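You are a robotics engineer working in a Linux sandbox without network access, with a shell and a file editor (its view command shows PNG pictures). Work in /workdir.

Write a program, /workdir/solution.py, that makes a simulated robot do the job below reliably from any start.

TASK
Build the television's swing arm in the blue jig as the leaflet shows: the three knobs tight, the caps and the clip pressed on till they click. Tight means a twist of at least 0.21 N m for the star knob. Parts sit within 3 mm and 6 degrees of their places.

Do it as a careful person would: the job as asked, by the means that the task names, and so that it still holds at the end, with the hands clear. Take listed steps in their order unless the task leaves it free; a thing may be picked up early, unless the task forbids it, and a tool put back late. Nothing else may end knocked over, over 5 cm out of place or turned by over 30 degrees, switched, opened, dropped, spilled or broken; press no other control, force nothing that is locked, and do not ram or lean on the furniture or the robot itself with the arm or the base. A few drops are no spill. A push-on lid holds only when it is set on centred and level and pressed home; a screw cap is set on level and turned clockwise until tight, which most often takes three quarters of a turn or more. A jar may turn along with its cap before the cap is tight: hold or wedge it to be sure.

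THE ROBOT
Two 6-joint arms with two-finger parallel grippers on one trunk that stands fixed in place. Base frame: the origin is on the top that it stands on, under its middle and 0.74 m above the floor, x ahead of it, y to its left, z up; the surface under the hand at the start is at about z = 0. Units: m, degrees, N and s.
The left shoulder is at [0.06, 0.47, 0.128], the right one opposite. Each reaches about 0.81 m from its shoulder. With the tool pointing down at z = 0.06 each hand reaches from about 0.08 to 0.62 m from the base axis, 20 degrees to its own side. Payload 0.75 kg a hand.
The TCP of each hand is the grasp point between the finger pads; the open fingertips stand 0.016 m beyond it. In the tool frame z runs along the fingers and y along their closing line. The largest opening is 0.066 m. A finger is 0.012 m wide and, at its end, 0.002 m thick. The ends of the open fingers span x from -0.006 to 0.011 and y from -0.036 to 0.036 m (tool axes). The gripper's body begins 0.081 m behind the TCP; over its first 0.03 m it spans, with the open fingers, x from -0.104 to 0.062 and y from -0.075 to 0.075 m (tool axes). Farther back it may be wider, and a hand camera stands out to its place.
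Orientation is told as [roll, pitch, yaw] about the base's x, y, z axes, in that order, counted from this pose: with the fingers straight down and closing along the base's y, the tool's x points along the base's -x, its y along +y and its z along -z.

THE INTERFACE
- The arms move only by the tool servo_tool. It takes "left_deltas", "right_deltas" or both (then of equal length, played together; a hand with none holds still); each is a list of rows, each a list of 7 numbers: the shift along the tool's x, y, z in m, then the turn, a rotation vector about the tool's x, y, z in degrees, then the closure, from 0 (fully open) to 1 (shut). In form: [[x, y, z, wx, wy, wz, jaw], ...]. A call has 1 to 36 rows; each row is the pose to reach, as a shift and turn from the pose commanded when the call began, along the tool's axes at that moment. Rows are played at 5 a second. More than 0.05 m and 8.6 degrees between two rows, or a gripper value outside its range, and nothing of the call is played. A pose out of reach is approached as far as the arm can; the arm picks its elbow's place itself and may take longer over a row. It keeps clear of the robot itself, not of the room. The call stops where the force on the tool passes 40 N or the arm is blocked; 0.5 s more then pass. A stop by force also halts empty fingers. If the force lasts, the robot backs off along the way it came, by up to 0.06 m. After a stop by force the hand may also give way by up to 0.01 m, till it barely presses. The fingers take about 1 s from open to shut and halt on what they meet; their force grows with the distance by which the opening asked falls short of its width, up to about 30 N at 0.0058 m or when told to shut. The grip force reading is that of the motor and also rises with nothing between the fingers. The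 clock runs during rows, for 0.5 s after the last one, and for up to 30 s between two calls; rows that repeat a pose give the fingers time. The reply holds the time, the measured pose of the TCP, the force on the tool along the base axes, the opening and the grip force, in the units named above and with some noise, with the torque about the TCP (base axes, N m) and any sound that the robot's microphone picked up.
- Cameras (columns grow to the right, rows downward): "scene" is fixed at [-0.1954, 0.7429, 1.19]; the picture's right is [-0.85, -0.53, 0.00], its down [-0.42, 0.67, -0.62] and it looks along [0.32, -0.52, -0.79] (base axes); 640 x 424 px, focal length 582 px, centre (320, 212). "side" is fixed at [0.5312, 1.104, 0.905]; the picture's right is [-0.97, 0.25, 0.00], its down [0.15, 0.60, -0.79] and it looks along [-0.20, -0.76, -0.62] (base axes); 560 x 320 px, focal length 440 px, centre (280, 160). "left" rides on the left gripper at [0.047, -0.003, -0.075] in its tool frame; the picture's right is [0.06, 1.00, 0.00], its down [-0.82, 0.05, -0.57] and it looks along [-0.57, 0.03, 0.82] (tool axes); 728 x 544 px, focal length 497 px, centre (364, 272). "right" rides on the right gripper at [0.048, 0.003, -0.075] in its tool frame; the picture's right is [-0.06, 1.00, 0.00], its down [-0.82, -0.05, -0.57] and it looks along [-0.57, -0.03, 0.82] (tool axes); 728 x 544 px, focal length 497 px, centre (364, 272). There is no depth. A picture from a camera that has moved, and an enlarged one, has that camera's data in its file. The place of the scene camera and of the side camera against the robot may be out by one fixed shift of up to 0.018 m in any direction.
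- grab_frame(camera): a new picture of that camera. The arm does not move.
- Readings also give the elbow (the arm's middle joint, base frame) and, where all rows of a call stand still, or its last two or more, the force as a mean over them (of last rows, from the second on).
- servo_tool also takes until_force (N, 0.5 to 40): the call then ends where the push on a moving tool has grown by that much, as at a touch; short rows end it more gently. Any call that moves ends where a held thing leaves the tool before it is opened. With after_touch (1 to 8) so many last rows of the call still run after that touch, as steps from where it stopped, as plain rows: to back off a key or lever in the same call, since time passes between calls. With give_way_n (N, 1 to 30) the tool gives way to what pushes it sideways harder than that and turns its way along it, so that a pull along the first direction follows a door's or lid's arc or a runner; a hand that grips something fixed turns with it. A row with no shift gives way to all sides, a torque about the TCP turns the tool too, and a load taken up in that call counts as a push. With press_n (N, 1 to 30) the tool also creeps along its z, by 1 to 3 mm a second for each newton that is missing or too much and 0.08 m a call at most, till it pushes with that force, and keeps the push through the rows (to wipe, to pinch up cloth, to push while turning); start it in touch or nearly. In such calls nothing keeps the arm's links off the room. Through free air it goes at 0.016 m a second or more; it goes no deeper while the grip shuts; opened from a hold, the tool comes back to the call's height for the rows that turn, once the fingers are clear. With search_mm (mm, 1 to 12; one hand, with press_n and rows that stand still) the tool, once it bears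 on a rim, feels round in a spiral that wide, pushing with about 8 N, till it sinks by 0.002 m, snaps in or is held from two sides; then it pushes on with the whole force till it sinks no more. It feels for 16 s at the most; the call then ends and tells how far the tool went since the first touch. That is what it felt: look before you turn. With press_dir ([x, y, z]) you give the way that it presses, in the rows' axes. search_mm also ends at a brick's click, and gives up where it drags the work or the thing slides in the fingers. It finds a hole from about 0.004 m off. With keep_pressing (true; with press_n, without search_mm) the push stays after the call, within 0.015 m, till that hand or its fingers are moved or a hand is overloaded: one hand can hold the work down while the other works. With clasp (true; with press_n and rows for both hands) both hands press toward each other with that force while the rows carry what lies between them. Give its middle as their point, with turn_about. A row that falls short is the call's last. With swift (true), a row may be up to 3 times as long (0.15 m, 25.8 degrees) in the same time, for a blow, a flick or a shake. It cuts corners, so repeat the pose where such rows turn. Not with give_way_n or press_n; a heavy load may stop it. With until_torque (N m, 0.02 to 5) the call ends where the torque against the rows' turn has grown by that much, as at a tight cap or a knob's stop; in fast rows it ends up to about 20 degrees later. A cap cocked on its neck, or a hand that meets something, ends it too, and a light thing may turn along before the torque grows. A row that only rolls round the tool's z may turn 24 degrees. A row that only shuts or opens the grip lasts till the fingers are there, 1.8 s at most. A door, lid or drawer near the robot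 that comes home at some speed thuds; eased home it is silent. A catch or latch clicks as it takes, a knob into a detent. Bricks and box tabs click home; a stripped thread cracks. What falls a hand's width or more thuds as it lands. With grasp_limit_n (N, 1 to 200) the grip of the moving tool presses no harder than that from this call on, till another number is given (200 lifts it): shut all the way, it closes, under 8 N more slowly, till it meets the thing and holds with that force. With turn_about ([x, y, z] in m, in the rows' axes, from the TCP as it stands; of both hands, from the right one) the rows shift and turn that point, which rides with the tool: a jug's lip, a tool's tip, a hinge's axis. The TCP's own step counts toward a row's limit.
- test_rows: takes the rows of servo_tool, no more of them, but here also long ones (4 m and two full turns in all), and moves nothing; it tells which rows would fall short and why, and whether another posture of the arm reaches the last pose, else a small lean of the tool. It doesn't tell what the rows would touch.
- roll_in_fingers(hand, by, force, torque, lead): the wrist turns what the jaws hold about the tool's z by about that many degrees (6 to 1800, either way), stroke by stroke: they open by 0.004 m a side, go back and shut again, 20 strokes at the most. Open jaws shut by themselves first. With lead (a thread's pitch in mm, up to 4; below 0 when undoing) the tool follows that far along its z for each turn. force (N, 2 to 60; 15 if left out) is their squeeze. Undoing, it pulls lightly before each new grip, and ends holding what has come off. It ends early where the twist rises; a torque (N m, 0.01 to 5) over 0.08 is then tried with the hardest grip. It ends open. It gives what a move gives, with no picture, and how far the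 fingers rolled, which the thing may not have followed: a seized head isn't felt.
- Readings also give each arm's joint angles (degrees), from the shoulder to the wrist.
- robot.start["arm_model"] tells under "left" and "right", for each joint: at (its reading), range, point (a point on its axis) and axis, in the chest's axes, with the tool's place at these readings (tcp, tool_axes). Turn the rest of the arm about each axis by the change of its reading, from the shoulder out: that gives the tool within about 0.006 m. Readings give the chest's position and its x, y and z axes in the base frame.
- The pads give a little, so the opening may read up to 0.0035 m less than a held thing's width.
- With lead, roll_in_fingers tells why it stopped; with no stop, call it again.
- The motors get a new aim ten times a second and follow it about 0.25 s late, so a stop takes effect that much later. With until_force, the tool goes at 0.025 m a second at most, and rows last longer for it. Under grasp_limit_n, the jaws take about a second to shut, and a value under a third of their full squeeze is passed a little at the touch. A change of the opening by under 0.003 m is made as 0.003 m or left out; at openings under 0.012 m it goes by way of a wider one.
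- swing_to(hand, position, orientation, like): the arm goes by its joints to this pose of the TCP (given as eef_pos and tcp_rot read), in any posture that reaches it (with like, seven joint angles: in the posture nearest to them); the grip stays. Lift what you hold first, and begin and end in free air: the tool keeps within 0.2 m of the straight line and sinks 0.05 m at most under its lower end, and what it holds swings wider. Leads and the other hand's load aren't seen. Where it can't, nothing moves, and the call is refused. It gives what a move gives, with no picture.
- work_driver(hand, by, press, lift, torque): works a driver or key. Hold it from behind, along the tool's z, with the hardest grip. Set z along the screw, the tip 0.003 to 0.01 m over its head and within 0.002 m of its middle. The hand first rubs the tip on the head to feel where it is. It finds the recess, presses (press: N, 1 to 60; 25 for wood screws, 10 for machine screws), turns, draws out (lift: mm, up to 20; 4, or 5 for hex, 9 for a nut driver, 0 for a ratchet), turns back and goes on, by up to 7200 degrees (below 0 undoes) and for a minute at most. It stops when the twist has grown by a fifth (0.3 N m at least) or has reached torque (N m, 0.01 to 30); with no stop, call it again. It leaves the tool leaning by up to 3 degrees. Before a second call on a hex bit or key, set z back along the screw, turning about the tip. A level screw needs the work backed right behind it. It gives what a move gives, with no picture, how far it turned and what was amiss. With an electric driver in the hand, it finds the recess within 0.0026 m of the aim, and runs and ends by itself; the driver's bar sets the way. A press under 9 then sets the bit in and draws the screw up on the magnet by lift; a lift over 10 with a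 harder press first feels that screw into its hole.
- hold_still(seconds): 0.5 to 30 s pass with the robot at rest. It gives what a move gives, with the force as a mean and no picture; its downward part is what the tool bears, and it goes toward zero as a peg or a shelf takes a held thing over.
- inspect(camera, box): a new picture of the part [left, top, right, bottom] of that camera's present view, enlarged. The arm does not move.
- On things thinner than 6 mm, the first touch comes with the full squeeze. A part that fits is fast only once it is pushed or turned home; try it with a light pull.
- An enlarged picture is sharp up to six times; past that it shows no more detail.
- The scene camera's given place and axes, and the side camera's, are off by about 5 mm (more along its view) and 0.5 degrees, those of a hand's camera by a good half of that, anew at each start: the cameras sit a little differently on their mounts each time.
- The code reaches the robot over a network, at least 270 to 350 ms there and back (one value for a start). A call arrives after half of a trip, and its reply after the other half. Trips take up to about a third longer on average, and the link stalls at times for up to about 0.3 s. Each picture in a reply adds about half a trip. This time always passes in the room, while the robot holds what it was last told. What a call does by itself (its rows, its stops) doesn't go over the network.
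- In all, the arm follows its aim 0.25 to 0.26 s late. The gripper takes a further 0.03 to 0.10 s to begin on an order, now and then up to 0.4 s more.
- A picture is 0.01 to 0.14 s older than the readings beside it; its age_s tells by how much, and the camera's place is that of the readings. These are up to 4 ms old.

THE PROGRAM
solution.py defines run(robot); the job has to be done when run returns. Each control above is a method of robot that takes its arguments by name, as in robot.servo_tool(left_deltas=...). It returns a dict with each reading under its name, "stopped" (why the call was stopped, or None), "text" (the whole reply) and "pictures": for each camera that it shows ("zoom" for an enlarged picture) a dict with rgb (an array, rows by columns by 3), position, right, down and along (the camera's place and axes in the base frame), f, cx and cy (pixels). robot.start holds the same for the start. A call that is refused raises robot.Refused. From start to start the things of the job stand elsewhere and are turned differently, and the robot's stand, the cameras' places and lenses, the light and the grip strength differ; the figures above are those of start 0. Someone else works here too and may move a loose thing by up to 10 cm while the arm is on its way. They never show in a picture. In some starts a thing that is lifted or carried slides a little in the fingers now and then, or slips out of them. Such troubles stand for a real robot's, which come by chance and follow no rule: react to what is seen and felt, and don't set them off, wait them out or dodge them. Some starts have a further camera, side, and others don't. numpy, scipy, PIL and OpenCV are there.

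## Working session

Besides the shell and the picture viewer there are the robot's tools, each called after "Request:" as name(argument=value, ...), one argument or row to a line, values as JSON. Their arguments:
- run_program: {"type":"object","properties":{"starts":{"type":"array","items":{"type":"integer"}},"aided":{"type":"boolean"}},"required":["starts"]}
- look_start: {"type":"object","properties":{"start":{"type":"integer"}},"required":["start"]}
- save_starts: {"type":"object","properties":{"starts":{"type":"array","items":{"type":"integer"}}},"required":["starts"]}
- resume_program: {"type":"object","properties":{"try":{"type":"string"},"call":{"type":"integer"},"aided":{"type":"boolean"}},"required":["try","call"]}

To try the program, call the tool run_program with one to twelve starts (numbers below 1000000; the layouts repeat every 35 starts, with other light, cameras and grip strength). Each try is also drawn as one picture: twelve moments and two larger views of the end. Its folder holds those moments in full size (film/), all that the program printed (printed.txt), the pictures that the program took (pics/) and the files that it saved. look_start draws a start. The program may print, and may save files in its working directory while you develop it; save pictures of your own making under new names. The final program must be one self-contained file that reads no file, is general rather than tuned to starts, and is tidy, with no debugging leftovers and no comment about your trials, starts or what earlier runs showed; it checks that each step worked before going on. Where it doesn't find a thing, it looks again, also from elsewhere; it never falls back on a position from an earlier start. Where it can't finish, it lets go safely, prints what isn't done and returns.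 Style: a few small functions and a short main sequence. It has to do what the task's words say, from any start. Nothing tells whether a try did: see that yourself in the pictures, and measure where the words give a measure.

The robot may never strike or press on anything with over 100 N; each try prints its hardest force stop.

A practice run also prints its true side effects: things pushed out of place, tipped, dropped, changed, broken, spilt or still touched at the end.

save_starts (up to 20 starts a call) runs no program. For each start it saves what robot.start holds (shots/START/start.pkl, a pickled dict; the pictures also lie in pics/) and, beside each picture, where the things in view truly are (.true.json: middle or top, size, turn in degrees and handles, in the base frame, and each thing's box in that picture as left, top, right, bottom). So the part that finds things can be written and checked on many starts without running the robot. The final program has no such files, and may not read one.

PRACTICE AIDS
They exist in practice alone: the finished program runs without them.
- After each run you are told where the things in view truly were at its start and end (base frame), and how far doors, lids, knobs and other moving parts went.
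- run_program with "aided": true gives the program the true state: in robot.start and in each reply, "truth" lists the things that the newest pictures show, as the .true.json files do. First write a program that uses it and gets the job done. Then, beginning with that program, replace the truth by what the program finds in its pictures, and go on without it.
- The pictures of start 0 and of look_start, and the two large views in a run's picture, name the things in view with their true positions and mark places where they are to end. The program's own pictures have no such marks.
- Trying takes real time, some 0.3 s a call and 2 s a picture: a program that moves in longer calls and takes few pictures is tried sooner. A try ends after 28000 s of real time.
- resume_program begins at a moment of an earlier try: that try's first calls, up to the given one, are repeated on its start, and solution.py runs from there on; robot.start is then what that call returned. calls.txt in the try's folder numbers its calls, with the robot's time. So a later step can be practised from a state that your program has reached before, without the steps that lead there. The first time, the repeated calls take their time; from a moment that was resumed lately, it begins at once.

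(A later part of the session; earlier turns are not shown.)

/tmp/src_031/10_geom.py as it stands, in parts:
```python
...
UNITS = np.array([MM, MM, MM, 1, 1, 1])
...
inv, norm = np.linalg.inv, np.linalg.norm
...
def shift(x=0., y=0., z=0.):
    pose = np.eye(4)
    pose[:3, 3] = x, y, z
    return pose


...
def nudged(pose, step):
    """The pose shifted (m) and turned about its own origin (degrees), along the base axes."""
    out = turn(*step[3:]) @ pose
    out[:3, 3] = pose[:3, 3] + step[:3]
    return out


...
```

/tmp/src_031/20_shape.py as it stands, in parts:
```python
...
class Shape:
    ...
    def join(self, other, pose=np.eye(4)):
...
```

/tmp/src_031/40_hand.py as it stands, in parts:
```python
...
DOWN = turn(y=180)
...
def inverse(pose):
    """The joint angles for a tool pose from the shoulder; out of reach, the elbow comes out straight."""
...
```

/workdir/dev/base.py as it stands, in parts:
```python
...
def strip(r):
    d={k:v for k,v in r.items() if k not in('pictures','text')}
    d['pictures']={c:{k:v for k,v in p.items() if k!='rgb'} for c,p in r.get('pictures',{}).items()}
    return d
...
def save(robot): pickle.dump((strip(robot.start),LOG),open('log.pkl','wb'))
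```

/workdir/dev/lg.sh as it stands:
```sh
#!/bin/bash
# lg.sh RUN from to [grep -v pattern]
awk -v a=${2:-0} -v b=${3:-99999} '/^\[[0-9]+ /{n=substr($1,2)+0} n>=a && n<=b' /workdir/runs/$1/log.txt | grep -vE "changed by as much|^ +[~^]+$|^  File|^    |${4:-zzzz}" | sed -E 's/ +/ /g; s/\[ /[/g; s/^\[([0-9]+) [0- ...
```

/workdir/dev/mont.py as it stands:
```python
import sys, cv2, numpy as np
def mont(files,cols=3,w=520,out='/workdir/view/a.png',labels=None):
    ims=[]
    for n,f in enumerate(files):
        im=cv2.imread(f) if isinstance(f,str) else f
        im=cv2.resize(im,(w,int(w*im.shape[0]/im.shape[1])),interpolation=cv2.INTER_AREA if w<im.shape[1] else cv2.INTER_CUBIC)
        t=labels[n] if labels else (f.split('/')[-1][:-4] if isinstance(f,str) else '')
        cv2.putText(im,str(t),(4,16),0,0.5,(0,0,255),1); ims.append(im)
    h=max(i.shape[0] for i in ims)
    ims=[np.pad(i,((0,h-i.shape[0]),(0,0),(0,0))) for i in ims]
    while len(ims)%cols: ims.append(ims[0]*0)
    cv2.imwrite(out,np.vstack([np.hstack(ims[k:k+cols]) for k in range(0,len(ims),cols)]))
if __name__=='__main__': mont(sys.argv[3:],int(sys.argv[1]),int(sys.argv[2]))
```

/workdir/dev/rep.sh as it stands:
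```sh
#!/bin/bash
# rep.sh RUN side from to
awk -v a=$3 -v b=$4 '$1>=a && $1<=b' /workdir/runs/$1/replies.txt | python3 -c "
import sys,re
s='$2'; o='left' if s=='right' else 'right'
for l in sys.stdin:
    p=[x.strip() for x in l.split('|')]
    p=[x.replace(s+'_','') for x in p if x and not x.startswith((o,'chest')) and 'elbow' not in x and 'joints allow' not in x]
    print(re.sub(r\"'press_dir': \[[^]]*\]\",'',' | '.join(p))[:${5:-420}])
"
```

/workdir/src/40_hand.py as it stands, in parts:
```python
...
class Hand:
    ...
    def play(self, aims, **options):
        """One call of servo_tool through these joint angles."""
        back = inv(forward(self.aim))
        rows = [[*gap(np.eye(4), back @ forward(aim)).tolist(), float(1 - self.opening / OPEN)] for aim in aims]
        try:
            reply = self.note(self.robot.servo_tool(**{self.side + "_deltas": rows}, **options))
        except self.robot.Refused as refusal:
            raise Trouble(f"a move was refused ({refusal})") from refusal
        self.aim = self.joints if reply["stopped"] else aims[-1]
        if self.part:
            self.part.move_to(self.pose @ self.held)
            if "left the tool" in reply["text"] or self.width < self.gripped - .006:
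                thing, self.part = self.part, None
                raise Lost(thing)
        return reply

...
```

View /workdir/runs/031_start25/film.png

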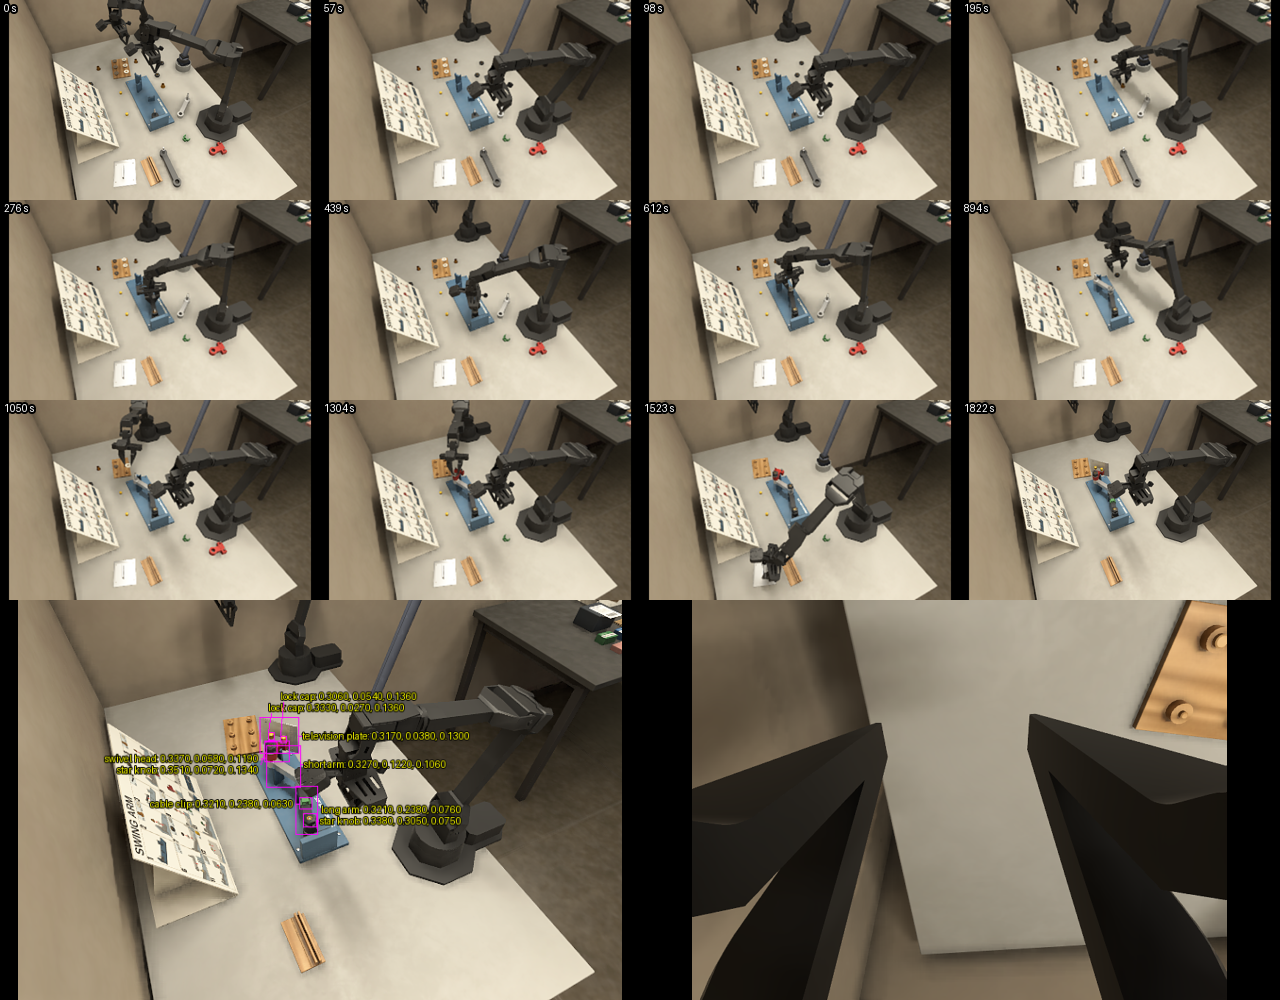

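```bash
cd /workdir; cat > dev/y1.py <<'EOF'
import sys,glob,re
for d in sorted(glob.glob(f'/workdir/runs/{sys.argv[1]}_start*')):
    n=0; out=[]
    for l in open(d+'/log.txt'):
        m=re.search(r'SAVED (\d+)',l)
        if m: n=int(m[1]); out.append('|') if 13<=n<18 else 0
        m=re.search(r'_(work|stack) ([\d.]+) \[(.*?)\]',l)
        if m and 14<=n<18: v=list(map(float,m[3].split())); out.append(f"{m[1][0]}({v[0]*.643-v[1]*.766:.1f} {v[5]:.1f})")
    print(d[-7:],' '.join(out))
EOF
python3 dev/y1.py 031
```

```text
_start0 | | w(0.5 -1.5) s(1.2 -1.9) | w(0.7 -0.6) s(0.8 -0.3) | w(0.6 -0.3) s(1.0 -0.1) | w(0.8 0.0) s(0.5 0.4)
start11 | | w(-1.7 0.6) s(-1.0 3.3) | w(0.6 3.1) s(0.7 2.8) | w(1.8 2.7) s(2.0 2.6) | w(1.1 3.6) s(1.0 3.6)
start14 | | w(-0.4 0.6) s(-0.9 -0.2) | w(-1.9 -1.4) w(-0.9 -0.8) s(-0.3 -0.3) | w(0.0 -0.7) s(-0.5 -0.5) | w(0.5 -0.0) s(-0.1 0.0)
start16 | | w(0.4 0.0) s(0.8 -0.6) | w(-0.2 -0.6) s(-0.6 -1.0) | w(-1.1 -0.6) s(-0.6 -1.5) | w(0.3 -0.4) s(-0.5 0.1)
start21 | | w(1.6 2.2) s(0.7 0.9) | w(-0.6 -2.1) s(-0.2 -1.6) | w(-0.3 -1.5) s(-0.3 -1.3) | w(-0.3 -1.5) s(-0.5 -1.3)
start24 | | w(-2.5 3.0) s(-3.5 3.1) | w(-0.5 3.9) s(-0.4 2.8) | w(-0.6 3.6) s(-0.5 3.1) | w(0.4 4.6) s(0.3 6.1)
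start25 | | w(-2.0 3.4) s(-3.0 4.5) | w(0.4 4.4) s(0.3 4.8) | w(0.7 4.2) s(0.4 4.0) | w(1.4 5.2) s(0.8 5.3)
start28 | | w(0.6 0.4) s(1.2 -1.1) | w(0.9 -0.3) w(0.6 0.0) s(0.6 0.2) | w(0.8 0.2) s(0.5 -0.7) | w(0.8 0.8) s(1.0 1.9)
start30 | | w(-0.5 -1.2) s(-0.8 0.8) | w(0.5 0.7) s(0.7 0.8) | w(-0.1 0.7) s(-0.5 -0.2) | w(0.4 1.1) w(1.2 1.0) s(1.3 1.2)
start32 | | w(-0.1 -3.2) s(-0.8 -1.4) | w(-2.9 -1.6) s(-3.1 -2.8) | w(-2.8 -2.8) s(-2.5 -3.0) | w(-2.2 -2.3) s(-2.8 -1.7)
start33 | | w(-0.4 -0.2) s(-0.4 -0.1) | w(-1.4 -2.1) s(-1.3 -2.5) | w(-0.7 -3.2) s(-1.0 -2.6) | w(-0.1 -2.3) s(-0.9 -0.8)
_start6 | | w(-1.5 1.6) s(-1.3 0.2) | w(-0.6 0.5) s(-0.6 0.7) | w(-0.2 -0.2) s(-0.5 -1.2) | w(-0.3 1.6) s(-0.3 -0.6)
```

```bash
cd /workdir; cat > dev/k1.py <<'EOF'
import sys,glob,re
for d in sorted(glob.glob(f'/workdir/runs/{sys.argv[1]}_start*')):
    rep={int(l.split()[0]):l for l in open(d+'/replies.txt')}
    out=[];st=0
    for l in open(d+'/log.txt'):
        if 'stroke' in l: st+=1
        if 'torque grew' in l:
            n=int(l[1:].split()[0]); side='left' if 'left hand' in l else 'right'; r=rep[n]
            m=re.search(side+r'_moment: \[(.*?)\]',r)[1].split(',')[2]; q=re.search(side+r'_joint angles: \[(.*?)\]',r)[1].split(',')[6]; g=re.search(side+r'_grasp_force: ([\d.]+)',r)[1]
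            out.append(f"| {st}st g{float(g):.0f} {m.strip()}"); q0=float(q); st=0
        m=re.search(r'twist (\S+) (\S+)',l)
        if m: out.append(f"{m[1]}@{float(m[2])-q0:.0f}")
    print(d[-2:],' '.join(out).replace('0.','.'))
EOF
python3 dev/k1.py 031; dev/lg.sh 031_start0 396 426 stroke | cut -c1-140
```

```text
t0 | 7st g30 -.44 .3@247 .43@250 | 9st g30 -.35 .44@-0 | 8st g30 -.43 .25@-0 .51@2
11 | 7st g33 -.44 .27@285 .52@287 | 7st g33 -.07 .46@308 | 7st g33 -.27 .3@-0 .42@3
14 | 7st g25 -.31 .32@258 .42@261 | 8st g25 -.34 .28@34 .42@37 | 7st g25 -.2 .41@237
16 | 7st g28 -.35 .3@246 .41@249 | 8st g28 -.34 .29@-0 .42@3 | 7st g28 -.35 .44@0
21 | 8st g29 -.38 .3@11 .42@14 | 8st g29 -.39 .46@-0 | 7st g29 -.2 .48@-0
24 | 7st g26 -.46 .28@158 .61@160 | 7st g26 -.31 .32@258 .39@261 | 7st g26 -.38 .36@279
25 | 7st g29 -.37 .38@252 | 7st g28 -.12 .44@198 | 7st g29 -.08 .42@205
28 | 7st g33 -.2 .45@288 | 7st g33 -.34 .39@-0 | 7st g33 -.32 .36@0
30 | 7st g33 -.22 .4@161 | 8st g33 -.29 .38@7 | 7st g33 -.29 .34@0
32 | 7st g33 -.16 .51@261 | 7st g33 -.29 .05@189 .11@192 .1@195 .17@198 .34@200 | 8st g32 -.12 .45@-56
33 | 7st g30 -.37 .33@263 .37@266 | 8st g30 -.34 .27@9 .45@12 | 8st g30 -.02 .45@-17
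t6 | 7st g30 -.42 .34@245 | 7st g31 -.3 .39@0 | 8st g31 -.24 .22@1 .18@3 .22@6 .27@9 .33@12 .3@15 .34@18
398 stage [-0. -0.4 5.5 0.1 -0.1 0.1]
402 wiggled [-0.6 -2.1 0.5 -0. 0.2 0. ]
403 pressed [301.996 -36.668 122.951] [-4.9 -7.4 0.1] [0.07, 1.38, 7.43]
404 eased [301.688 -36.959 123.124] [-8. -14. -6.]
404 down [-0.3 -0.6 7.9 -0.2 0.3 0.1]
405 a_held 0.71 [0. -0. 0.1 0.1 0.2 0.4]
405 TRUE star knob [0.305, -0.031, 0.113] -5.0 tilt 0 [0.104, 0.121] 
405 DOWN knob [-0.2 -0.4 8.2 -0.4 0.3 -0.3]
414 SOUND heard: thud
418 vantage [(0, 0, 2.0)]
421 a_stack 0.4129 [-0.2 -0.8 -0.2 0.1 -0.3 -0.4]
421 b_sits 0.3793 [-0.7 -0.6 -12.3 -0.5 -0.2 0.4] [0.38, 0.25, 0.17]
421 TRUE star knob [0.338, 0.105, 0.075] 25.0 tilt 0 [0.067, 0.084] ERR [34. 137.2 -29. ]
421 vantage [(-20, 0, 1.92)]
423 a_stack 0.4081 [0.2 -0.5 -0.1 0.2 0.3 -0.2]
423 b_sits 0.2835 [-0.8 0.4 -6.9 6.2 -6.5 -1.4] [0.28, 0.22, 0.18]
423 TRUE star knob [0.338, 0.105, 0.075] 25.0 tilt 0 [0.067, 0.084] ERR [34. 137.2 -29. ]
423 vantage [(20, 0, 1.86)]
425 a_stack 0.3706 [0. -0.8 -0.1 0.1 -0. -0.2]
425 b_sits 0.4288 [-0.2 -0.1 -12.1 -0.5 -1.5 -3.1] [0.43, 0.29, 0.23]
425 TRUE star knob [0.338, 0.105, 0.075] 25.0 tilt 0 [0.067, 0.084] ERR [34. 137.2 -29. ]
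425 TROUBLE the knob has got lost
```

```bash
cd /workdir; dev/rep.sh 031_start0 right 404 417 260 | sed -E 's/servo_tool //; s/clock[^|]*\|//; s/mean force[^|]*\|//; s/\| stops.*//'; grep stroke runs/031_start0/log.txt | sed -n 8,14p
```

```text
404 {'deltas': 1, 'until_force': 0.5}  eef_pos: [0.3066, -0.0383, 0.1247] | tcp_rot: [-2.4, 0.7, 58.8] | ft_force: [-8.0, -14.0, -6.0] | moment: [0.23, -0.25, -0.01] | width: 0.0294 | grasp_force: 29.5 | joint angles: [61.2, 30.0, 0.0
405 grab_frame {'camera': 'right'} taken
406 {'deltas': 8, 'until_torque': 0.25}  eef_pos: [0.3078, -0.0335, 0.1307] | tcp_rot: [2.2, -0.6, -93.0] | ft_force: [4.2, 7.7, 0.0] | moment: [0.54, -0.23, 0.08] | width: 0.0292 | grasp_force: 29.9 | joint angles: [61.3, 30.0, 0.0, 
407 {'deltas': 1}  eef_pos: [0.307, -0.0364, 0.1308] | tcp_rot: [1.9, -1.5, -93.4] | ft_force: [2.4, 4.3, 3.0] |  moment: [0.27, -0.25, 0.03] | width: 0.0444 | grasp_force: 0.0 | joint angles: [61.3, 30
408 {'deltas': 14}  eef_pos: [0.3072, -0.0386, 0.1288] | tcp_rot: [2.4, 0.6, -154.5] | ft_force: [0.4, 1.1, 2.2] | moment: [-0.09, 0.12, -0.03] | width: 0.0444 | grasp_force: 0.0 | joint angles: [61.1, 30.0, 0.0, 65.6, -2.3, 85.2, -14
409 {'deltas': 2}  eef_pos: [0.3067, -0.0391, 0.1258] | tcp_rot: [2.7, 0.1, -153.7] | ft_force: [-7.1, -11.9, -2.4] | moment: [0.31, -0.14, -0.02] | width: 0.0444 | grasp_force: 0.0 | joint angles: [61.1, 30.4, 0.0, 65.6, -2.3, 85.4, 
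410 {'deltas': 1}  eef_pos: [0.3067, -0.0391, 0.1246] | tcp_rot: [2.8, 0.0, -153.7] | ft_force: [-4.1, -9.0, 0.0] | moment: [-0.05, 0.06, 0.0] | width: 0.0444 | grasp_force: 0.1 | joint angles: [61.1, 30.6, 0.0, 65.6, -2.3, 85.5, -145
411 {'deltas': 1}  eef_pos: [0.3068, -0.0389, 0.1244] | tcp_rot: [2.8, 0.0, -153.7] | ft_force: [-1.2, -3.4, 2.3] | moment: [-0.32, 0.18, -0.05] | width: 0.0444 | grasp_force: 0.0 | joint angles: [61.1, 30.6, 0.0, 65.6, -2.3, 85.4, -1
412 {'deltas': 1}  eef_pos: [0.3066, -0.039, 0.1237] | tcp_rot: [2.9, 0.0, -153.7] | ft_force: [-1.4, -1.2, 3.0] |  moment: [-0.21, 0.06, 0.01] | width: 0.0325 | grasp_force: 29.8 | joint angles: [61.2
413 {'deltas': 16, 'until_torque': 0.25}  eef_pos: [0.3049, -0.0366, 0.1239] | tcp_rot: [1.4, -2.3, -93.2] | ft_force: [-1.8, -3.4, 1.3] | moment: [0.32, -0.06, 0.07] | width: 0.0287 | grasp_force: 30.0 | joint angles: [61.4, 30.8, 0.
414 {'deltas': 1}  eef_pos: [0.3062, -0.0372, 0.1237] | tcp_rot: [1.6, -2.4, -93.7] | ft_force: [1.4, 2.9, 3.7] |  moment: [0.03, 0.06, 0.01] | width: 0.0439 | grasp_force: 0.2 | joint angles: [61.4, 30
415 {'deltas': 14}  eef_pos: [0.3073, -0.0391, 0.1219] | tcp_rot: [3.0, -0.1, -154.6] | ft_force: [1.4, 1.0, 2.1] | moment: [-0.12, 0.03, 0.01] | width: 0.0439 | grasp_force: 0.1 | joint angles: [61.1, 30.8, 0.0, 65.6, -2.4, 85.4, -14
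416 {'deltas': 1}  eef_pos: [0.3041, -0.0364, 0.1219] | tcp_rot: [2.4, -0.2, -153.7] | ft_force: [-3.8, -1.8, -0.4] |  moment: [0.37, -0.11, -0.01] | width: 0.0068 | grasp_force: 30.5 | joint angles: 
417 {'deltas': 1}  eef_pos: [0.306, -0.0376, 0.1219] | tcp_rot: [2.6, -0.2, -153.7] | ft_force: [-1.4, -1.4, 0.6] |  moment: [0.33, -0.06, -0.05] | width: 0.0377 | grasp_force: 0.0 | joint angles: [61
[406 1029s]   stroke 0.08 [-0.7  0.8 18.5] 0.0292
[413 1043s]   stroke 0.07 [-4.  -2.7 11.5] 0.0287
[519 1288s]   stroke 0.07 [-0.1 -0.3 10. ] 0.0315
[523 1299s]   stroke 0.05 [0.  0.2 7.8] 0.0292
[527 1309s]   stroke 0.02 [-0.4 -0.8  8. ] 0.0309
[531 1320s]   stroke 0.03 [-0.3 -0.2  8.2] 0.0315
[535 1330s]   stroke 0.06 [-0.6 -1.4  8.7] 0.0292
```

```bash
cd /workdir; f(){ dev/lg.sh $1 $2 $3 "pressed\|eased\|vantage\|stage\|again" | grep -vE "pressed|eased|vantage|stage|again| down " | sed -E 's/(nylon|steel) washer//' | cut -c1-130; echo; }; f 031_start16 137 167; f 031_start25 444 475; f 031_start32 54 110
```

```text
137 a_stack 0.6072 [-0.2 1.6 -0.1 -0.2 -0.8 0.4]
137 b_sits 0.814 [0.7 -0.4 -0.2 -0.9 -2.1 -0.1] [0.81, 0.78, 0.71]
137 TRUE long arm [0.321, 0.037, 0.076] -103.0 tilt 0 [0.041, 0.112] ERR [-0.8 0.3 0.7]
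137 SAVED 3 built
137 step  right -1.29 final [0.339 -0.413 0.019] 24.9332 [0.339 0.105 0.062] 25.0 [62.58 47.426 48.409 4.396 61.949 -17.532]
140 a_take 0.8433 [-3.5 -0.4 -0.1 0.1 -0.2 -2.4]
144 width 0.027 [-1.4 1.1 -2.6 -0.2 0.4 0.1]
145 tool 18.2615 24.5358 -0.0006
148 a_held 0.7793 [1.4 -0. -1.8 0.1 0.4 -0.2]
148 TRUE  [0.342, 0.105, 0.108] 145.0 tilt 0 [0.106, 0.11] 
148 tool 18.0279 24.9766 -0.0017
148 b_work 0.5919 [-1.3 -1.3 -0. 0.1 -0.1 -1. ]
155 wiggled [-0.7 -0.5 2. 0.1 -0.1 0.1]
158 a_held 0.8333 [0.1 0.1 -0.3 -0.1 -0.3 0.2]
158 TRUE  [0.338, 0.106, 0.072] 144.0 tilt 1 [0.069, 0.074] 
158 DOWN  [0.2 -0.1 6.3 0.6 -0.2 -0.4]
161 a_held 0.8157 [0.1 0. -0.1 -0. 0.1 0.1]
161 TRUE  [0.338, 0.106, 0.072] 143.0 tilt 1 [0.069, 0.074] 
161 DOWN  [0. -0.1 6.4 0.6 -0.2 -0.5]
162 STOPPED  the force on the tool passed its limit at 40 N (the readings are from after the stop)
163 a_held 0.8105 [-0. -0. 0.1 0. -0. -0. ]
163 TRUE  [0.338, 0.106, 0.072] 143.0 tilt 0 [0.069, 0.074] 
163 DOWN  [-0.2 -0. 6.4 -0. -0.2 -0.7]
167 a_stack 0.6006 [-1.1 -0.9 -0.3 -0.5 -0. 0.1]
167 b_sits 0.9244 [0. 0. 0.1 0.8 -0.6 0. ] [0.92, 0.9, 0.2]
167 TRUE  [0.338, 0.106, 0.065] 142.0 tilt 0 [0.063, 0.067] ERR [-0.6 1.3 1. ]
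167 SAVED 4 built
167 step knob right -1.03 [0.434 -0.402 -0. ] 0.4112 [0.21 0. 0. ] 0.0 [72.438 35.421 78.031 -2.54 68.462 10.604]

444 a_stack 0.4389 [-1.2 2.5 0.1 0.4 0.3 0.5]
444 b_sits 0.8381 [-0. -0.3 -0.3 -0.7 1.4 6.5] [0.84, 0.84, 0.83]
444 TRUE star knob [0.304, 0.171, 0.105] -37.0 tilt 0 [0.096, 0.113] ERR [1. 3.8 1. ]
444 SAVED 10 built
444 step  right -2.01 final [0.349 -0.163 0.018] 19.7221 [0.352 0.069 0.092] 20.0 [63.959 41.628 51.576 -4.388 63.046 3.994]
447 a_take 0.9388 [-5.4 -2.8 1.2 0.2 -0.5 -0.2]
451 width 0.0307 [0.8 -0.3 -0.4 0.3 -0.3 0.1]
452 tool 24.6431 20.4172 -0.0025
455 a_held 0.7632 [-0.6 -0. 1.7 0.2 -0.8 -0.3]
455 TRUE  [0.373, 0.064, 0.155] 98.0 tilt 0 [0.153, 0.157] 
455 tool 23.481 19.6569 -0.0007
455 b_work 0.5716 [-3.7 0.4 -0.4 -0.2 -0.1 -0.1]
463 wiggled [0.8 0.2 -6.7 -0.5 0.2 0.3]
466 a_held 0.5809 [-0. -0. 0.2 0.1 -0.2 -0.1]
466 TRUE  [0.351, 0.072, 0.1] 98.0 tilt 1 [0.098, 0.102] 
466 DOWN  [-0.3 -0.9 5.9 -0.3 0.1 0.2]
469 a_held 0.5781 [0. -0. -0. -0. 0.1 0. ]
469 TRUE  [0.351, 0.072, 0.1] 98.0 tilt 1 [0.098, 0.103] 
469 DOWN  [-0.6 -1.2 6.5 -0.6 0.4 0.1]
470 STOPPED  the force on the tool passed its limit at 40 N (the readings are from after the stop)
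471 a_held 0.5422 [3.1 0. -1.1 0.3 -0. -0.4]
471 TRUE  [0.351, 0.072, 0.099] 82.0 tilt 1 [0.096, 0.101] 
471 DOWN  [-0.1 -1.1 4.7 1.1 -1. 0.7]
475 a_stack 0.571 [-3.4 -0.5 0.2 -0.4 -0.5 -1.3]
475 b_sits 0.6946 [0.3 0.1 -0.1 1.4 -0.5 0. ] [0.69, 0.65, 0.14]
475 TRUE  [0.351, 0.072, 0.095] 82.0 tilt 0 [0.093, 0.097] ERR [-0.7 3.5 1. ]
475 SAVED 11 built
475 step bush right -0.8 final [0.518 -0.223 -0. ] 24.94 [0.352 0.069 0.096] 25.0 [60.84 38.056 56.857 6.261 57.981 -22.243]

54 board [([0.38, -0.18, 0.009], 0.82)]
54 washers [0.87 0.67 0.91 0.72 0.87 0.76]
54 washers [0.5 0.51 0.45 0.44 0.39 0.43]
54 rack [([0.467, 0.555, 0.01], 0.85)]
54 swivel head [([0.139, 0.255, 0.017], 0.75)]
54 long arm [([0.25, 0.648, 0.032], 0.85)]
54 clip [([0.209, 0.337, 0.007], 0.7)]
54 cap [([0.39, 0.398, 0.004], 0.92), ([0.515, 0.223, 0.006], 0.89)]
54 bush [([0.257, -0.12, 0.011], 0.74), ([0.442, 0.019, 0.011], 0.73), ([0.517, 0.037, 0.011], 0.64)]
54 knob [([0.068, 0.082, 0.007], 0.82), ([0.143, -0.264, 0.007], 0.8), ([0.601, -0.195, 0.007], 0.8)]
54 short arm [([0.306, 0.489, 0.033], 0.69)]
54 plate [([0.299, 0.418, 0.015], 0.79)]
54 [array([-0.5, -0. , 0.2, 1.7, -1.9, -2.1, -7. , -1.5, -0. , 0.3, 0.1, -0. ]), array([0.1, 0.2, 0.2, -0.2, 0.5, -2.2, 3.1, -1. ,
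54 SAVED 0 built
54 step  left -1.56 final [0.351 -0.115 0.018] 24.4873 [0.338 0.304 0.033] 25.0 [-39.856 16.034 108.621 15.885 76.532 -141.994]
57 a_take 0.9459 [-1.6 2.2 0.2 -0.5 -0.5 -0. ]
59 missed [-2.1 0.8 -6.4 0.3 0.1 0.1]
59 TROUBLE the left hand does not get at the 
59 step  left -1.58 final [0.35 -0.113 0.018] 25.1498 [0.338 0.304 0.033] 25.0 [-39.856 16.034 108.621 15.885 76.532 -141.994]
61 a_take 0.9396 [0.1 0.2 0.1 -0.1 -0.1 0. ]
65 width 0.0286 [0.2 -0.2 -4.1 0.1 -0. -0. ]
66 tool 27.9605 24.8782 -0.0022
69 a_held 0.9181 [0.2 -0.1 -0.1 -0. 0.4 0. ]
69 TRUE  [0.357, 0.306, 0.112] -108.0 tilt 2 [0.109, 0.115] 
69 tool 27.7352 25.2462 -0.0023
69 b_work 0.6084 [-0.9 -0.2 -0.1 -0.6 -0.6 -0.1]
74 wiggled [-0.8 0.7 -5. 0.7 0.6 -0.4]
77 a_held 0.8239 [-0. 0. -0.1 -0. -0.3 0.1]
77 TRUE  [0.337, 0.305, 0.043] -108.0 tilt 1 [0.041, 0.046] 
77 DOWN  [-1.4 0.1 8.7 0.8 0.9 -0.5]
80 a_held 0.8273 [0. 0. -0. 0. 0. 0.]
80 TRUE  [0.337, 0.305, 0.043] -109.0 tilt 1 [0.041, 0.046] 
80 DOWN  [-1.4 0.3 8.6 0.8 1. -0.6]
83 a_held 0.7864 [-0. -0. 0.1 0. -0.1 -0. ]
83 TRUE  [0.338, 0.305, 0.044] -107.0 tilt 2 [0.041, 0.046] 
83 DOWN  [-0.3 -0.4 8.9 1.7 2. 0.6]
87 a_stack 0.6665 [-0.8 0.2 0.7 -0.1 -0.3 -0.3]
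87 b_sits 0.8278 [0.1 -0.4 0.7 0.5 -0. 0. ] [0.83, 0.43, 0.31]
87 TRUE  [0.338, 0.305, 0.036] -105.0 tilt 0 [0.034, 0.038] ERR [0. 0.8 1. ]
87 SAVED 1 built
87 step bush left -0.28 final [0.442 0.019 -0.001] 9.8871 [0.338 0.304 0.037] 10.0 [-33.997 0.031 124.475 8.483 51.354 -54.751]
90 a_take 0.7058 [-1.2 1.5 0.3 -0.2 -0.1 0.1]
94 width 0.0164 [0.6 -0.2 -0.4 -0.2 -0.4 -0.1]
95 tool 35.5122 10.3598 0.0006
98 a_held 0.7726 [0.2 0. -0.4 -0.1 -0.7 0.1]
98 TRUE flanged bush [0.349, 0.273, 0.122] -128.0 tilt 1 [0.11, 0.134] 
98 tool 35.8356 9.6621 0.0006
98 b_work 0.6214 [-1.5 0.6 0.2 -0.1 -0.1 0.1]
103 wiggled [-0.9 0.9 -4.8 0.5 0.6 -0.3]
106 a_held 0.7201 [-0. -0. 0.1 0.1 -0. -0.1]
106 TRUE flanged bush [0.338, 0.305, 0.052] -128.0 tilt 1 [0.04, 0.064] 
106 DOWN bush [-1.3 0.6 3.5 0.5 0.8 -0.4]
110 a_stack 0.5217 [-1.3 1.4 -0.1 -0.3 -0.2 -0.6]
110 b_sits 0.6912 [-0.1 0.2 0.3 0.2 -0.5 0. ] [0.69, 0.61, 0.28]
110 TRUE flanged bush [0.338, 0.306, 0.05] -119.0 tilt 0 [0.038, 0.061] ERR [0. 1.8 1.6]
110 SAVED 2 built
110 step long arm left -0.17 final [0.305 0.605 -0.002] 1.0053 [0.338 0.304 0.04 ] 0.0 [-41.556 8.471 112.903 -1.692 60.424 63.919
```

```bash
cd /workdir; cat > dev/r.sh <<'EOF'
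#!/bin/bash
/workdir/dev/rep.sh $1 $2 $3 $4 420 | sed -E 's/servo_tool //; s/clock[^|]*\|//; s/mean force[^|]*\|//; s/\| stops so far[^|]*//; s/moment[^|]*\|//; s/grasp_force[^|]*\|//; s/tcp_rot[^|]*\|//; s/eef_pos: |ft_force: |joint angles: |width: |.deltas.: //g; s/, / /g' | cut -c1-170
EOF
chmod +x dev/r.sh; dev/r.sh 031_start32 left 55 65; dev/lg.sh 031_start32 58 65 | grep -E "stage|again"; dev/r.sh 031_start24 right 455 463;  dev/lg.sh 031_start24 442 466 | cut -c1-140
```

```text
55 {21}  [0.4213 0.0316 0.145] |  [-12.3 15.7 -4.8] |  0.066 |  [52.2 32.5 0.0 60.1 -5.2 71.0 15.4]
56 {7}  [0.3485 -0.0931 0.0604] |  [2.2 -3.9 3.3] |  0.066 |  [64.8 48.4 0.0 48.6 -6.8 62.3 18.4]
57 grab_frame {'camera': 'left'} taken
58 {8}  [0.3526 -0.1043 0.0387] |  [-11.2 24.6 -0.2] |  0.0481 |  [64.9 52.4 0.0 45.5 -7.0 60.8 18.5]
59 {5}  [0.3522 -0.1026 0.0238] |  [11.9 -26.2 -1.8] |  0.0481 |  [64.9 52.4 0.0 48.4 -7.4 57.7 19.2]
60 {10}  [0.3477 -0.0881 0.066] |  [7.6 -14.0 2.0] |  0.066 |  [61.5 44.9 0.0 54.6 4.5 57.7 -8.9]
61 grab_frame {'camera': 'left'} taken
62 {10}  [0.3546 -0.1036 0.0595] |  [-11.7 22.3 -1.3] |  0.0481 |  [61.7 48.8 0.0 48.8 4.4 58.1 -8.8]
63 {6}  [0.3557 -0.105 0.037] |  [2.9 -6.3 5.2] |  0.0481 |  [61.7 50.7 0.0 49.4 4.3 55.9 -8.8]
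64 {2}  [0.3544 -0.104 0.0282] |  [-6.9 12.4 0.5] |  0.0481 |  [61.7 51.2 0.0 50.1 4.5 55.2 -8.8]
65 {1}  [0.3545 -0.1038 0.0269] |  [2.3 -3.5 3.4] |   0.0286 |  [61.7 51.5 0.0 49.7 4.2 55.6 -8.7]
59 stage [-2.4 1.5 -6.5 0.7 0.3 0.1]
63 stage [1.1 -0.7 5.9 -0.1 -0.2 -0.1]
455 {6}  [0.3692 0.066 0.1529] |  [28.5 20.9 6.9] |  0.0286 |  [61.8 43.0 0.0 41.0 -5.5 74.8 3.1] 
456 {6}  [0.3691 0.0661 0.1528] |  [29.8 4.3 13.9] |  0.0286 |  [61.7 41.8 0.0 43.5 -5.2 72.5 2.9] 
457 {5}  [0.3692 0.0661 0.1523] |  [31.2 -4.6 19.5] |  0.0286 |  [61.2 41.2 0.0 44.7 -3.9 71.4 2.2] 
458 {5}  [0.3695 0.0656 0.1522] |  [-0.7 -2.7 -0.4] |  0.0287 |  [61.1 41.1 0.0 44.9 -3.8 71.3 2.1] | stopped in row 5 (right hand): the arm was blocked (hand on somethin
459 {6}  [0.3697 0.0662 0.1522] |  [0.8 -10.9 4.4] |  0.0287 |  [61.3 41.3 0.0 44.6 -4.3 71.3 2.3] 
460 {5}  [0.37 0.0668 0.1519] |  [-5.3 -24.9 11.5] |  0.0287 |  [61.3 41.5 0.0 44.2 -4.4 71.6 2.0] 
461 {5}  [0.3717 0.0674 0.1502] |  [-3.4 -4.4 -1.7] |  0.0287 |  [61.3 42.1 0.0 43.5 -4.7 71.9 2.2] | stopped in row 5 (right hand): the force on the tool passed its limi
462 {6}  [0.3743 0.0666 0.1438] |  [6.6 7.9 12.3] |  0.0287 |  [60.9 42.0 0.0 44.8 -4.3 70.5 1.7] 
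463 {4}  [0.3756 0.066 0.1408] |  [1.5 -5.5 10.7] |  0.0287 |  [60.8 42.2 0.0 45.0 -4.4 70.3 1.7] 
442 a_stack 0.4335 [-3. 3. 0. 0.3 -0.3 0.2]
442 b_sits 0.8309 [0.1 -0.4 -0.8 -0.5 1.1 14.8] [0.83, 0.83, 0.83]
442 TRUE star knob [0.303, 0.17, 0.105] -29.0 tilt 0 [0.096, 0.113] ERR [-1.4 4. 1. ]
442 SAVED 10 built
442 step nylon washer right -2.03 final [0.259 -0.266 0.018] 20.3362 [0.353 0.067 0.092] 20.0 [63.082 42.707 50.674 -4.016 66.485 3.688]
445 a_take 0.9348 [-3.3 0.6 -0.4 -0. -0.3 2.9]
447 stage [0.4 1. 4.6 0. -0.3 0.1]
449 width 0.0287 [0.2 -0.2 -1.5 0.2 -0. 0.4]
450 tool 23.4503 20.1627 -0.0035
450 vantage [(0, -33, 1.7)]
453 a_held 0.807 [0.3 -0. -3.4 0.2 0.2 -0.3]
453 TRUE nylon washer [0.385, 0.054, 0.152] 83.0 tilt 2 [0.149, 0.154] 
453 tool 23.2033 20.4023 -0.0025
453 b_work 0.5859 [-1.7 3.5 -0.1 -0.2 -0.4 0.4]
456 stage [19.8 -11.5 22.7 0.5 -1.7 -1.7]
457 again [19.9 -11.5 22.4 1.4 -1.1 -1.3]
458 STOPPED  the arm was blocked (hand on something outside)
459 again [20.4 -11.4 22.2 1.3 -1.4 -1.3]
461 STOPPED  the force on the tool passed its limit at 40 N (the readings are from after the stop)
464 wiggled [30. -11.8 -9.4 -0.1 -0.8 -2.3]
465 pressed [382.357 57.978 114.896] [-4.9 -16. -0.8] [4.38, -0.81, 7.79]
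466 eased [382.457 57.876 114.789] [-0.1 0.3 0.9]
466 down [31.6 -13. 12.5 -0.3 -0.8 -2.5]
```

```bash
cd /workdir; cat > dev/q1.py <<'EOF'
from lib import *
import glob,re
rows=[]
for d in sorted(sum([glob.glob(f'/workdir/runs/{p}_start*') for p in sys.argv[1:]],[])):
    rep={}
    for l in open(d+'/replies.txt'):
        m=re.match(r"(\d+) servo_tool \{'(left|right)_deltas",l)
        if m:
            s=m[2]; g=lambda k:np.array(eval(re.search(s+'_'+k+r': (\[.*?\])',l)[1]))
            P=shift(*(g('eef_pos')-np.array([.06,.47 if s=='left' else -.47,.128]))); P[:3,:3]=Rotation.from_euler('xyz',g('tcp_rot'),degrees=True).as_matrix(); rep[int(m[1])]=(s,P@DOWN)
    for l in open(d+'/log.txt'):
        m=re.match(r'\[(\d+) \d+s\]\s+stage \[(.*)\]',l)
        if m and int(m[1]) in rep and int(m[1])-1 in rep:
            n=int(m[1]); e=np.array(m[2].split(),float)-[0,0,5.2,0,0,0]; P=rep[n][1]
            q=inverse(P); goal=inverse(nudged(P,-e*UNITS)); q0=inverse(rep[n-1][1])
            rows.append(np.r_[norm(P[:2,3]),goal-q0,q-goal,e[:3]])
R=np.array(rows); np.save('/tmp/q1.npy',R); print(len(R))
for j in (1,2):
  print('joint',j+1)
  for lo,hi in((0,.3),(.3,.42),(.42,.5),(.5,.56),(.56,.7)):
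    a=R[(R[:,0]>lo)&(R[:,0]<=hi)]; out=[]
    for s0,s1 in((-9,-1),(-1,-.3),(-.3,0),(0,.3),(.3,1),(1,9)):
        b=a[(a[:,1+j]>s0)&(a[:,1+j]<=s1)][:,7+j]; out.append(f"{len(b):3d} {np.median(b):5.2f}±{b.std():.2f}" if len(b) else ' '*14)
    print(lo,hi,' | '.join(out),'xy rms',np.sqrt((a[:,13:15]**2).sum(1).mean()).round(1),np.median(norm(a[:,13:15],axis=1)).round(1))
EOF
cd dev; python3 q1.py 031 029 025; head -c 600 ../runs/031_start24/calls.txt
```

```text
805
joint 2
0 0.3                |                |                |                |                |  86 -0.05±0.20 xy rms 1.0 0.9
0.3 0.42                |                |   3  0.06±0.21 |  11 -0.12±0.19 |  45 -0.22±0.25 | 121 -0.05±0.17 xy rms 1.2 0.8
0.42 0.5   1  0.03±0.00 |   8 -0.01±0.12 |  20 -0.05±0.18 |  40 -0.19±0.12 |  83 -0.17±0.24 | 153 -0.03±0.20 xy rms 1.1 0.8
0.5 0.56   5  0.16±0.38 |  19  0.32±0.39 |  18  0.00±0.20 |  19 -0.20±0.20 |  50 -0.09±0.28 |  13  0.08±0.17 xy rms 1.3 0.8
0.56 0.7   8  0.31±0.35 |  27  0.21±0.27 |  20  0.08±0.21 |  17 -0.11±0.32 |  28 -0.08±0.32 |  10 -0.01±0.27 xy rms 2.5 1.1
joint 3
0 0.3                |                |                |   4  0.11±0.08 |  31  0.09±0.17 |  51  0.04±0.16 xy rms 1.0 0.9
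0.3 0.42                |                |   3  0.05±0.22 |  12 -0.11±0.11 |  99  0.05±0.26 |  66  0.10±0.20 xy rms 1.2 0.8
0.42 0.5                |   1  0.36±0.00 |   7  0.10±0.11 |  30 -0.04±0.19 | 155  0.03±0.29 | 112  0.13±0.29 xy rms 1.1 0.8
0.5 0.56                |   1  0.27±0.00 |   2 -0.20±0.19 |  10 -0.03±0.20 |  38 -0.05±0.32 |  73  0.07±0.38 xy rms 1.3 0.8
0.56 0.7                |   2 -0.22±0.06 |   1  0.05±0.00 |   3 -0.28±0.26 |  28 -0.05±0.40 |  76  0.06±0.57 xy rms 2.5 1.1
1 0.2 s grab_frame
2 0.7 s grab_frame
3 4.2 s servo_tool
4 9.3 s servo_tool
5 11.0 s servo_tool
6 13.1 s servo_tool
7 13.4 s grab_frame
8 16.5 s servo_tool
9 16.9 s grab_frame
10 19.9 s servo_tool
11 20.3 s grab_frame
12 23.0 s servo_tool
13 23.4 s grab_frame
14 27.1 s servo_tool
15 27.4 s grab_frame
16 30.1 s servo_tool
17 30.6 s grab_frame
18 33.2 s servo_tool
19 33.6 s grab_frame
20 36.6 s servo_tool
21 37.0 s grab_frame
22 39.9 s servo_tool
23 40.3 s grab_frame
24 44.0 s servo_tool
25 44.4 s grab_frame
26 48.7 s servo_tool
27 49.1 s grab_frame
28 52.1 s servo_tool
29 52.5 s grab_frame
30 5
```

```bash
cd /workdir; f(){ dev/lg.sh $1 $2 $3 | grep -vE "eased| down |SAVED|_stack" | sed -E 's/(nylon|steel) washer//' | cut -c1-135; echo; }; f 031_start11 714 745; f 031_start6 704 714 | tail -4;  f 031_start30 708 719 | tail -5; f 031_start16 720 735; dev/r.sh 031_start16 right 724 727; f 031_start0 835 850;  dev/r.sh 031_start0 right 843 847
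```

```text
716 a_take 0.9021 [0.4 -0.2 2.5 0.2 0.1 -3. ]
718 stage [0.1 0.2 5.5 -0.3 -0.1 -0.3]
722 width 0.0137 [0.5 1.5 0. 0.1 -0.3 -0.3]
723 tool 11.0924 30.0302 0.0013
723 vantage [(40, -18, 1.69)]
726 a_held 0.9227 [2.5 0.3 -0.2 -1. 7.4 -2.3]
726 tool -3.6169 22.6939 0.0006
726 TROUBLE the cap sits askew in the fingers
726 let go cap -0.3242
729 a_held 0.8942 [-0.8 -0. 1.1 0. -0.5 0. ]
731 stage [0.1 -0.4 7.3 0. -0.1 0. ]
734 laid [-0.2 -1.4 1.8 -0.4 0.2 0.1]
736 step cap right -1.62 final [0.11 0. 0. ] 5.0 [0.327 -0.075 0.129] 5.0 [52.686 30.459 60.329 3.976 98.487 11.525]
741 a_take 0.8556 [-1.4 -3.7 5.1 0.1 0.1 3. ]
743 stage [-0.1 -0.9 4.5 -0.2 0.2 0.5]
745 width 0.0141 [-0.5 -1.3 -1.4 -0.1 -0.1 0.7]

713 tool -3.5963 24.611 0.0031
713 TROUBLE the cap sits askew in the fingers
713 let go cap -0.3835

718 a_held 0.9473 [2.2 0.2 -0. -0.7 7.5 -1.6]
718 tool -10.5695 22.4154 0.0022
718 TROUBLE the cap sits askew in the fingers
718 let go cap -0.3163

720 wiggled [0.3 -0.7 -8.3 -0.7 1.5 -0.1]
721 a_held 0.9151 [1.3 -0.1 -1.2 0.1 -0. 0.3]
721 DOWN cap [-0.2 -0.9 2.2 -1. 1.3 -0.4]
723 vantage [(0, 0, 0.13)]
725 b_sits 0.8915 [-0.1 -0.1 1.8 -1.7 0.9 0.2] [0.89, 0.89, 0.89]
726 STOPPED  the held thing left the tool
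730 stage [0.2 0.2 6.7 0.3 -0.4 0.2]
733 SOUND heard: snap
733 pressed [334.327 -169.617 158.314] [6.3 5.7 27.7] [5.55, 5.25, 24.12]
734 snaps 1 10.0 [0.2 0.9 12.7 -3.1 6.3 1.2]
735 step cap right -0.6 final [0.161 0.014 -0.001] 19.4496 [0.305 -0.146 0.129] 20.0 [51.298 26.633 70.45 1.079 104.504 9.54 ]

724 {10}  [0.3406 -0.1723 0.1575] |  [17.1 18.0 0.9] |  0.0227 |  [46.3 37.4 0.0 55.1 0.8 124.5 4.3] 
725 grab_frame {'camera': 'right'} taken
726 {19}  [0.3545 -0.155 0.1849] |  [5.9 5.4 3.7] |  0.0 |  [46.4 37.6 0.0 46.7 1.4 124.9 5.0] | stopped in row 4 (right hand): the held thing left the tool; the commande
727 {21}  [0.3379 -0.1761 0.1986] |  [12.6 12.5 5.5] |  0.0 |  [47.3 17.3 0.0 73.2 -1.5 101.5 5.5] 
836 stage [-0.8 -0. 6.7 0.2 -0.3 0.2]
839 pressed [333.992 -171.346 158.135] [7.1 7.8 26.9] [6.03, 7.32, 24.36]
840 snaps 0 10.0 [-0. 1.5 12.2 -4. 7. 0.2]
844 stage [-0.4 0.2 4.1 -0. 0.1 0.2]
846 STOPPED  the force on the tool passed its limit at 40 N (the readings are from after the stop)
846 SOUND heard: snap
846 pressed [335.536 -171.146 158.177] [-2.9 -4.2 1.1] [4.22, 5.86, 23.62]
846 snaps 1 10.0 [1.5 1.8 11.7 -3.8 6.9 0.1]
847 step cap right -0.88 final [0.473 0.004 -0. ] 20.1758 [0.304 -0.147 0.129] 20.0 [51.51 26.317 70.477 1.266 104.281 9.693]
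850 a_take 0.9695 [-0.7 0.2 1.5 -0.1 -0.2 -3.1]

843 {6}  [0.3379 -0.1736 0.1806] |  [0.9 1.9 5.9] |  0.0 |  [47.5 16.7 0.0 77.4 -1.3 96.4 5.6] 
844 {4}  [0.3378 -0.1746 0.1705] |  [1.9 1.7 5.6] |  0.0 |  [47.4 17.1 0.0 78.8 -1.3 95.1 5.2] 
845 {2}  [0.3388 -0.1738 0.1655] |  [1.1 1.9 5.5] |  0.0 |  [47.4 17.7 0.0 78.9 -1.3 94.8 5.2] 
846 {15 'press_n': 30 }  [0.3396 -0.1731 0.1601] |  [-2.9 -4.2 1.1] |   0.0005 |  [47.3 16.6 0.0 81.4 -1.1 91.3 5.2] | heard: snap | stopped in row 8 (right hand): the fo
847 {5}  [0.3391 -0.1731 0.1997] |  [-1.6 -1.1 -8.4] |  0.0 |  [47.3 15.8 0.0 74.9 -1.2 98.4 5.4] 
```

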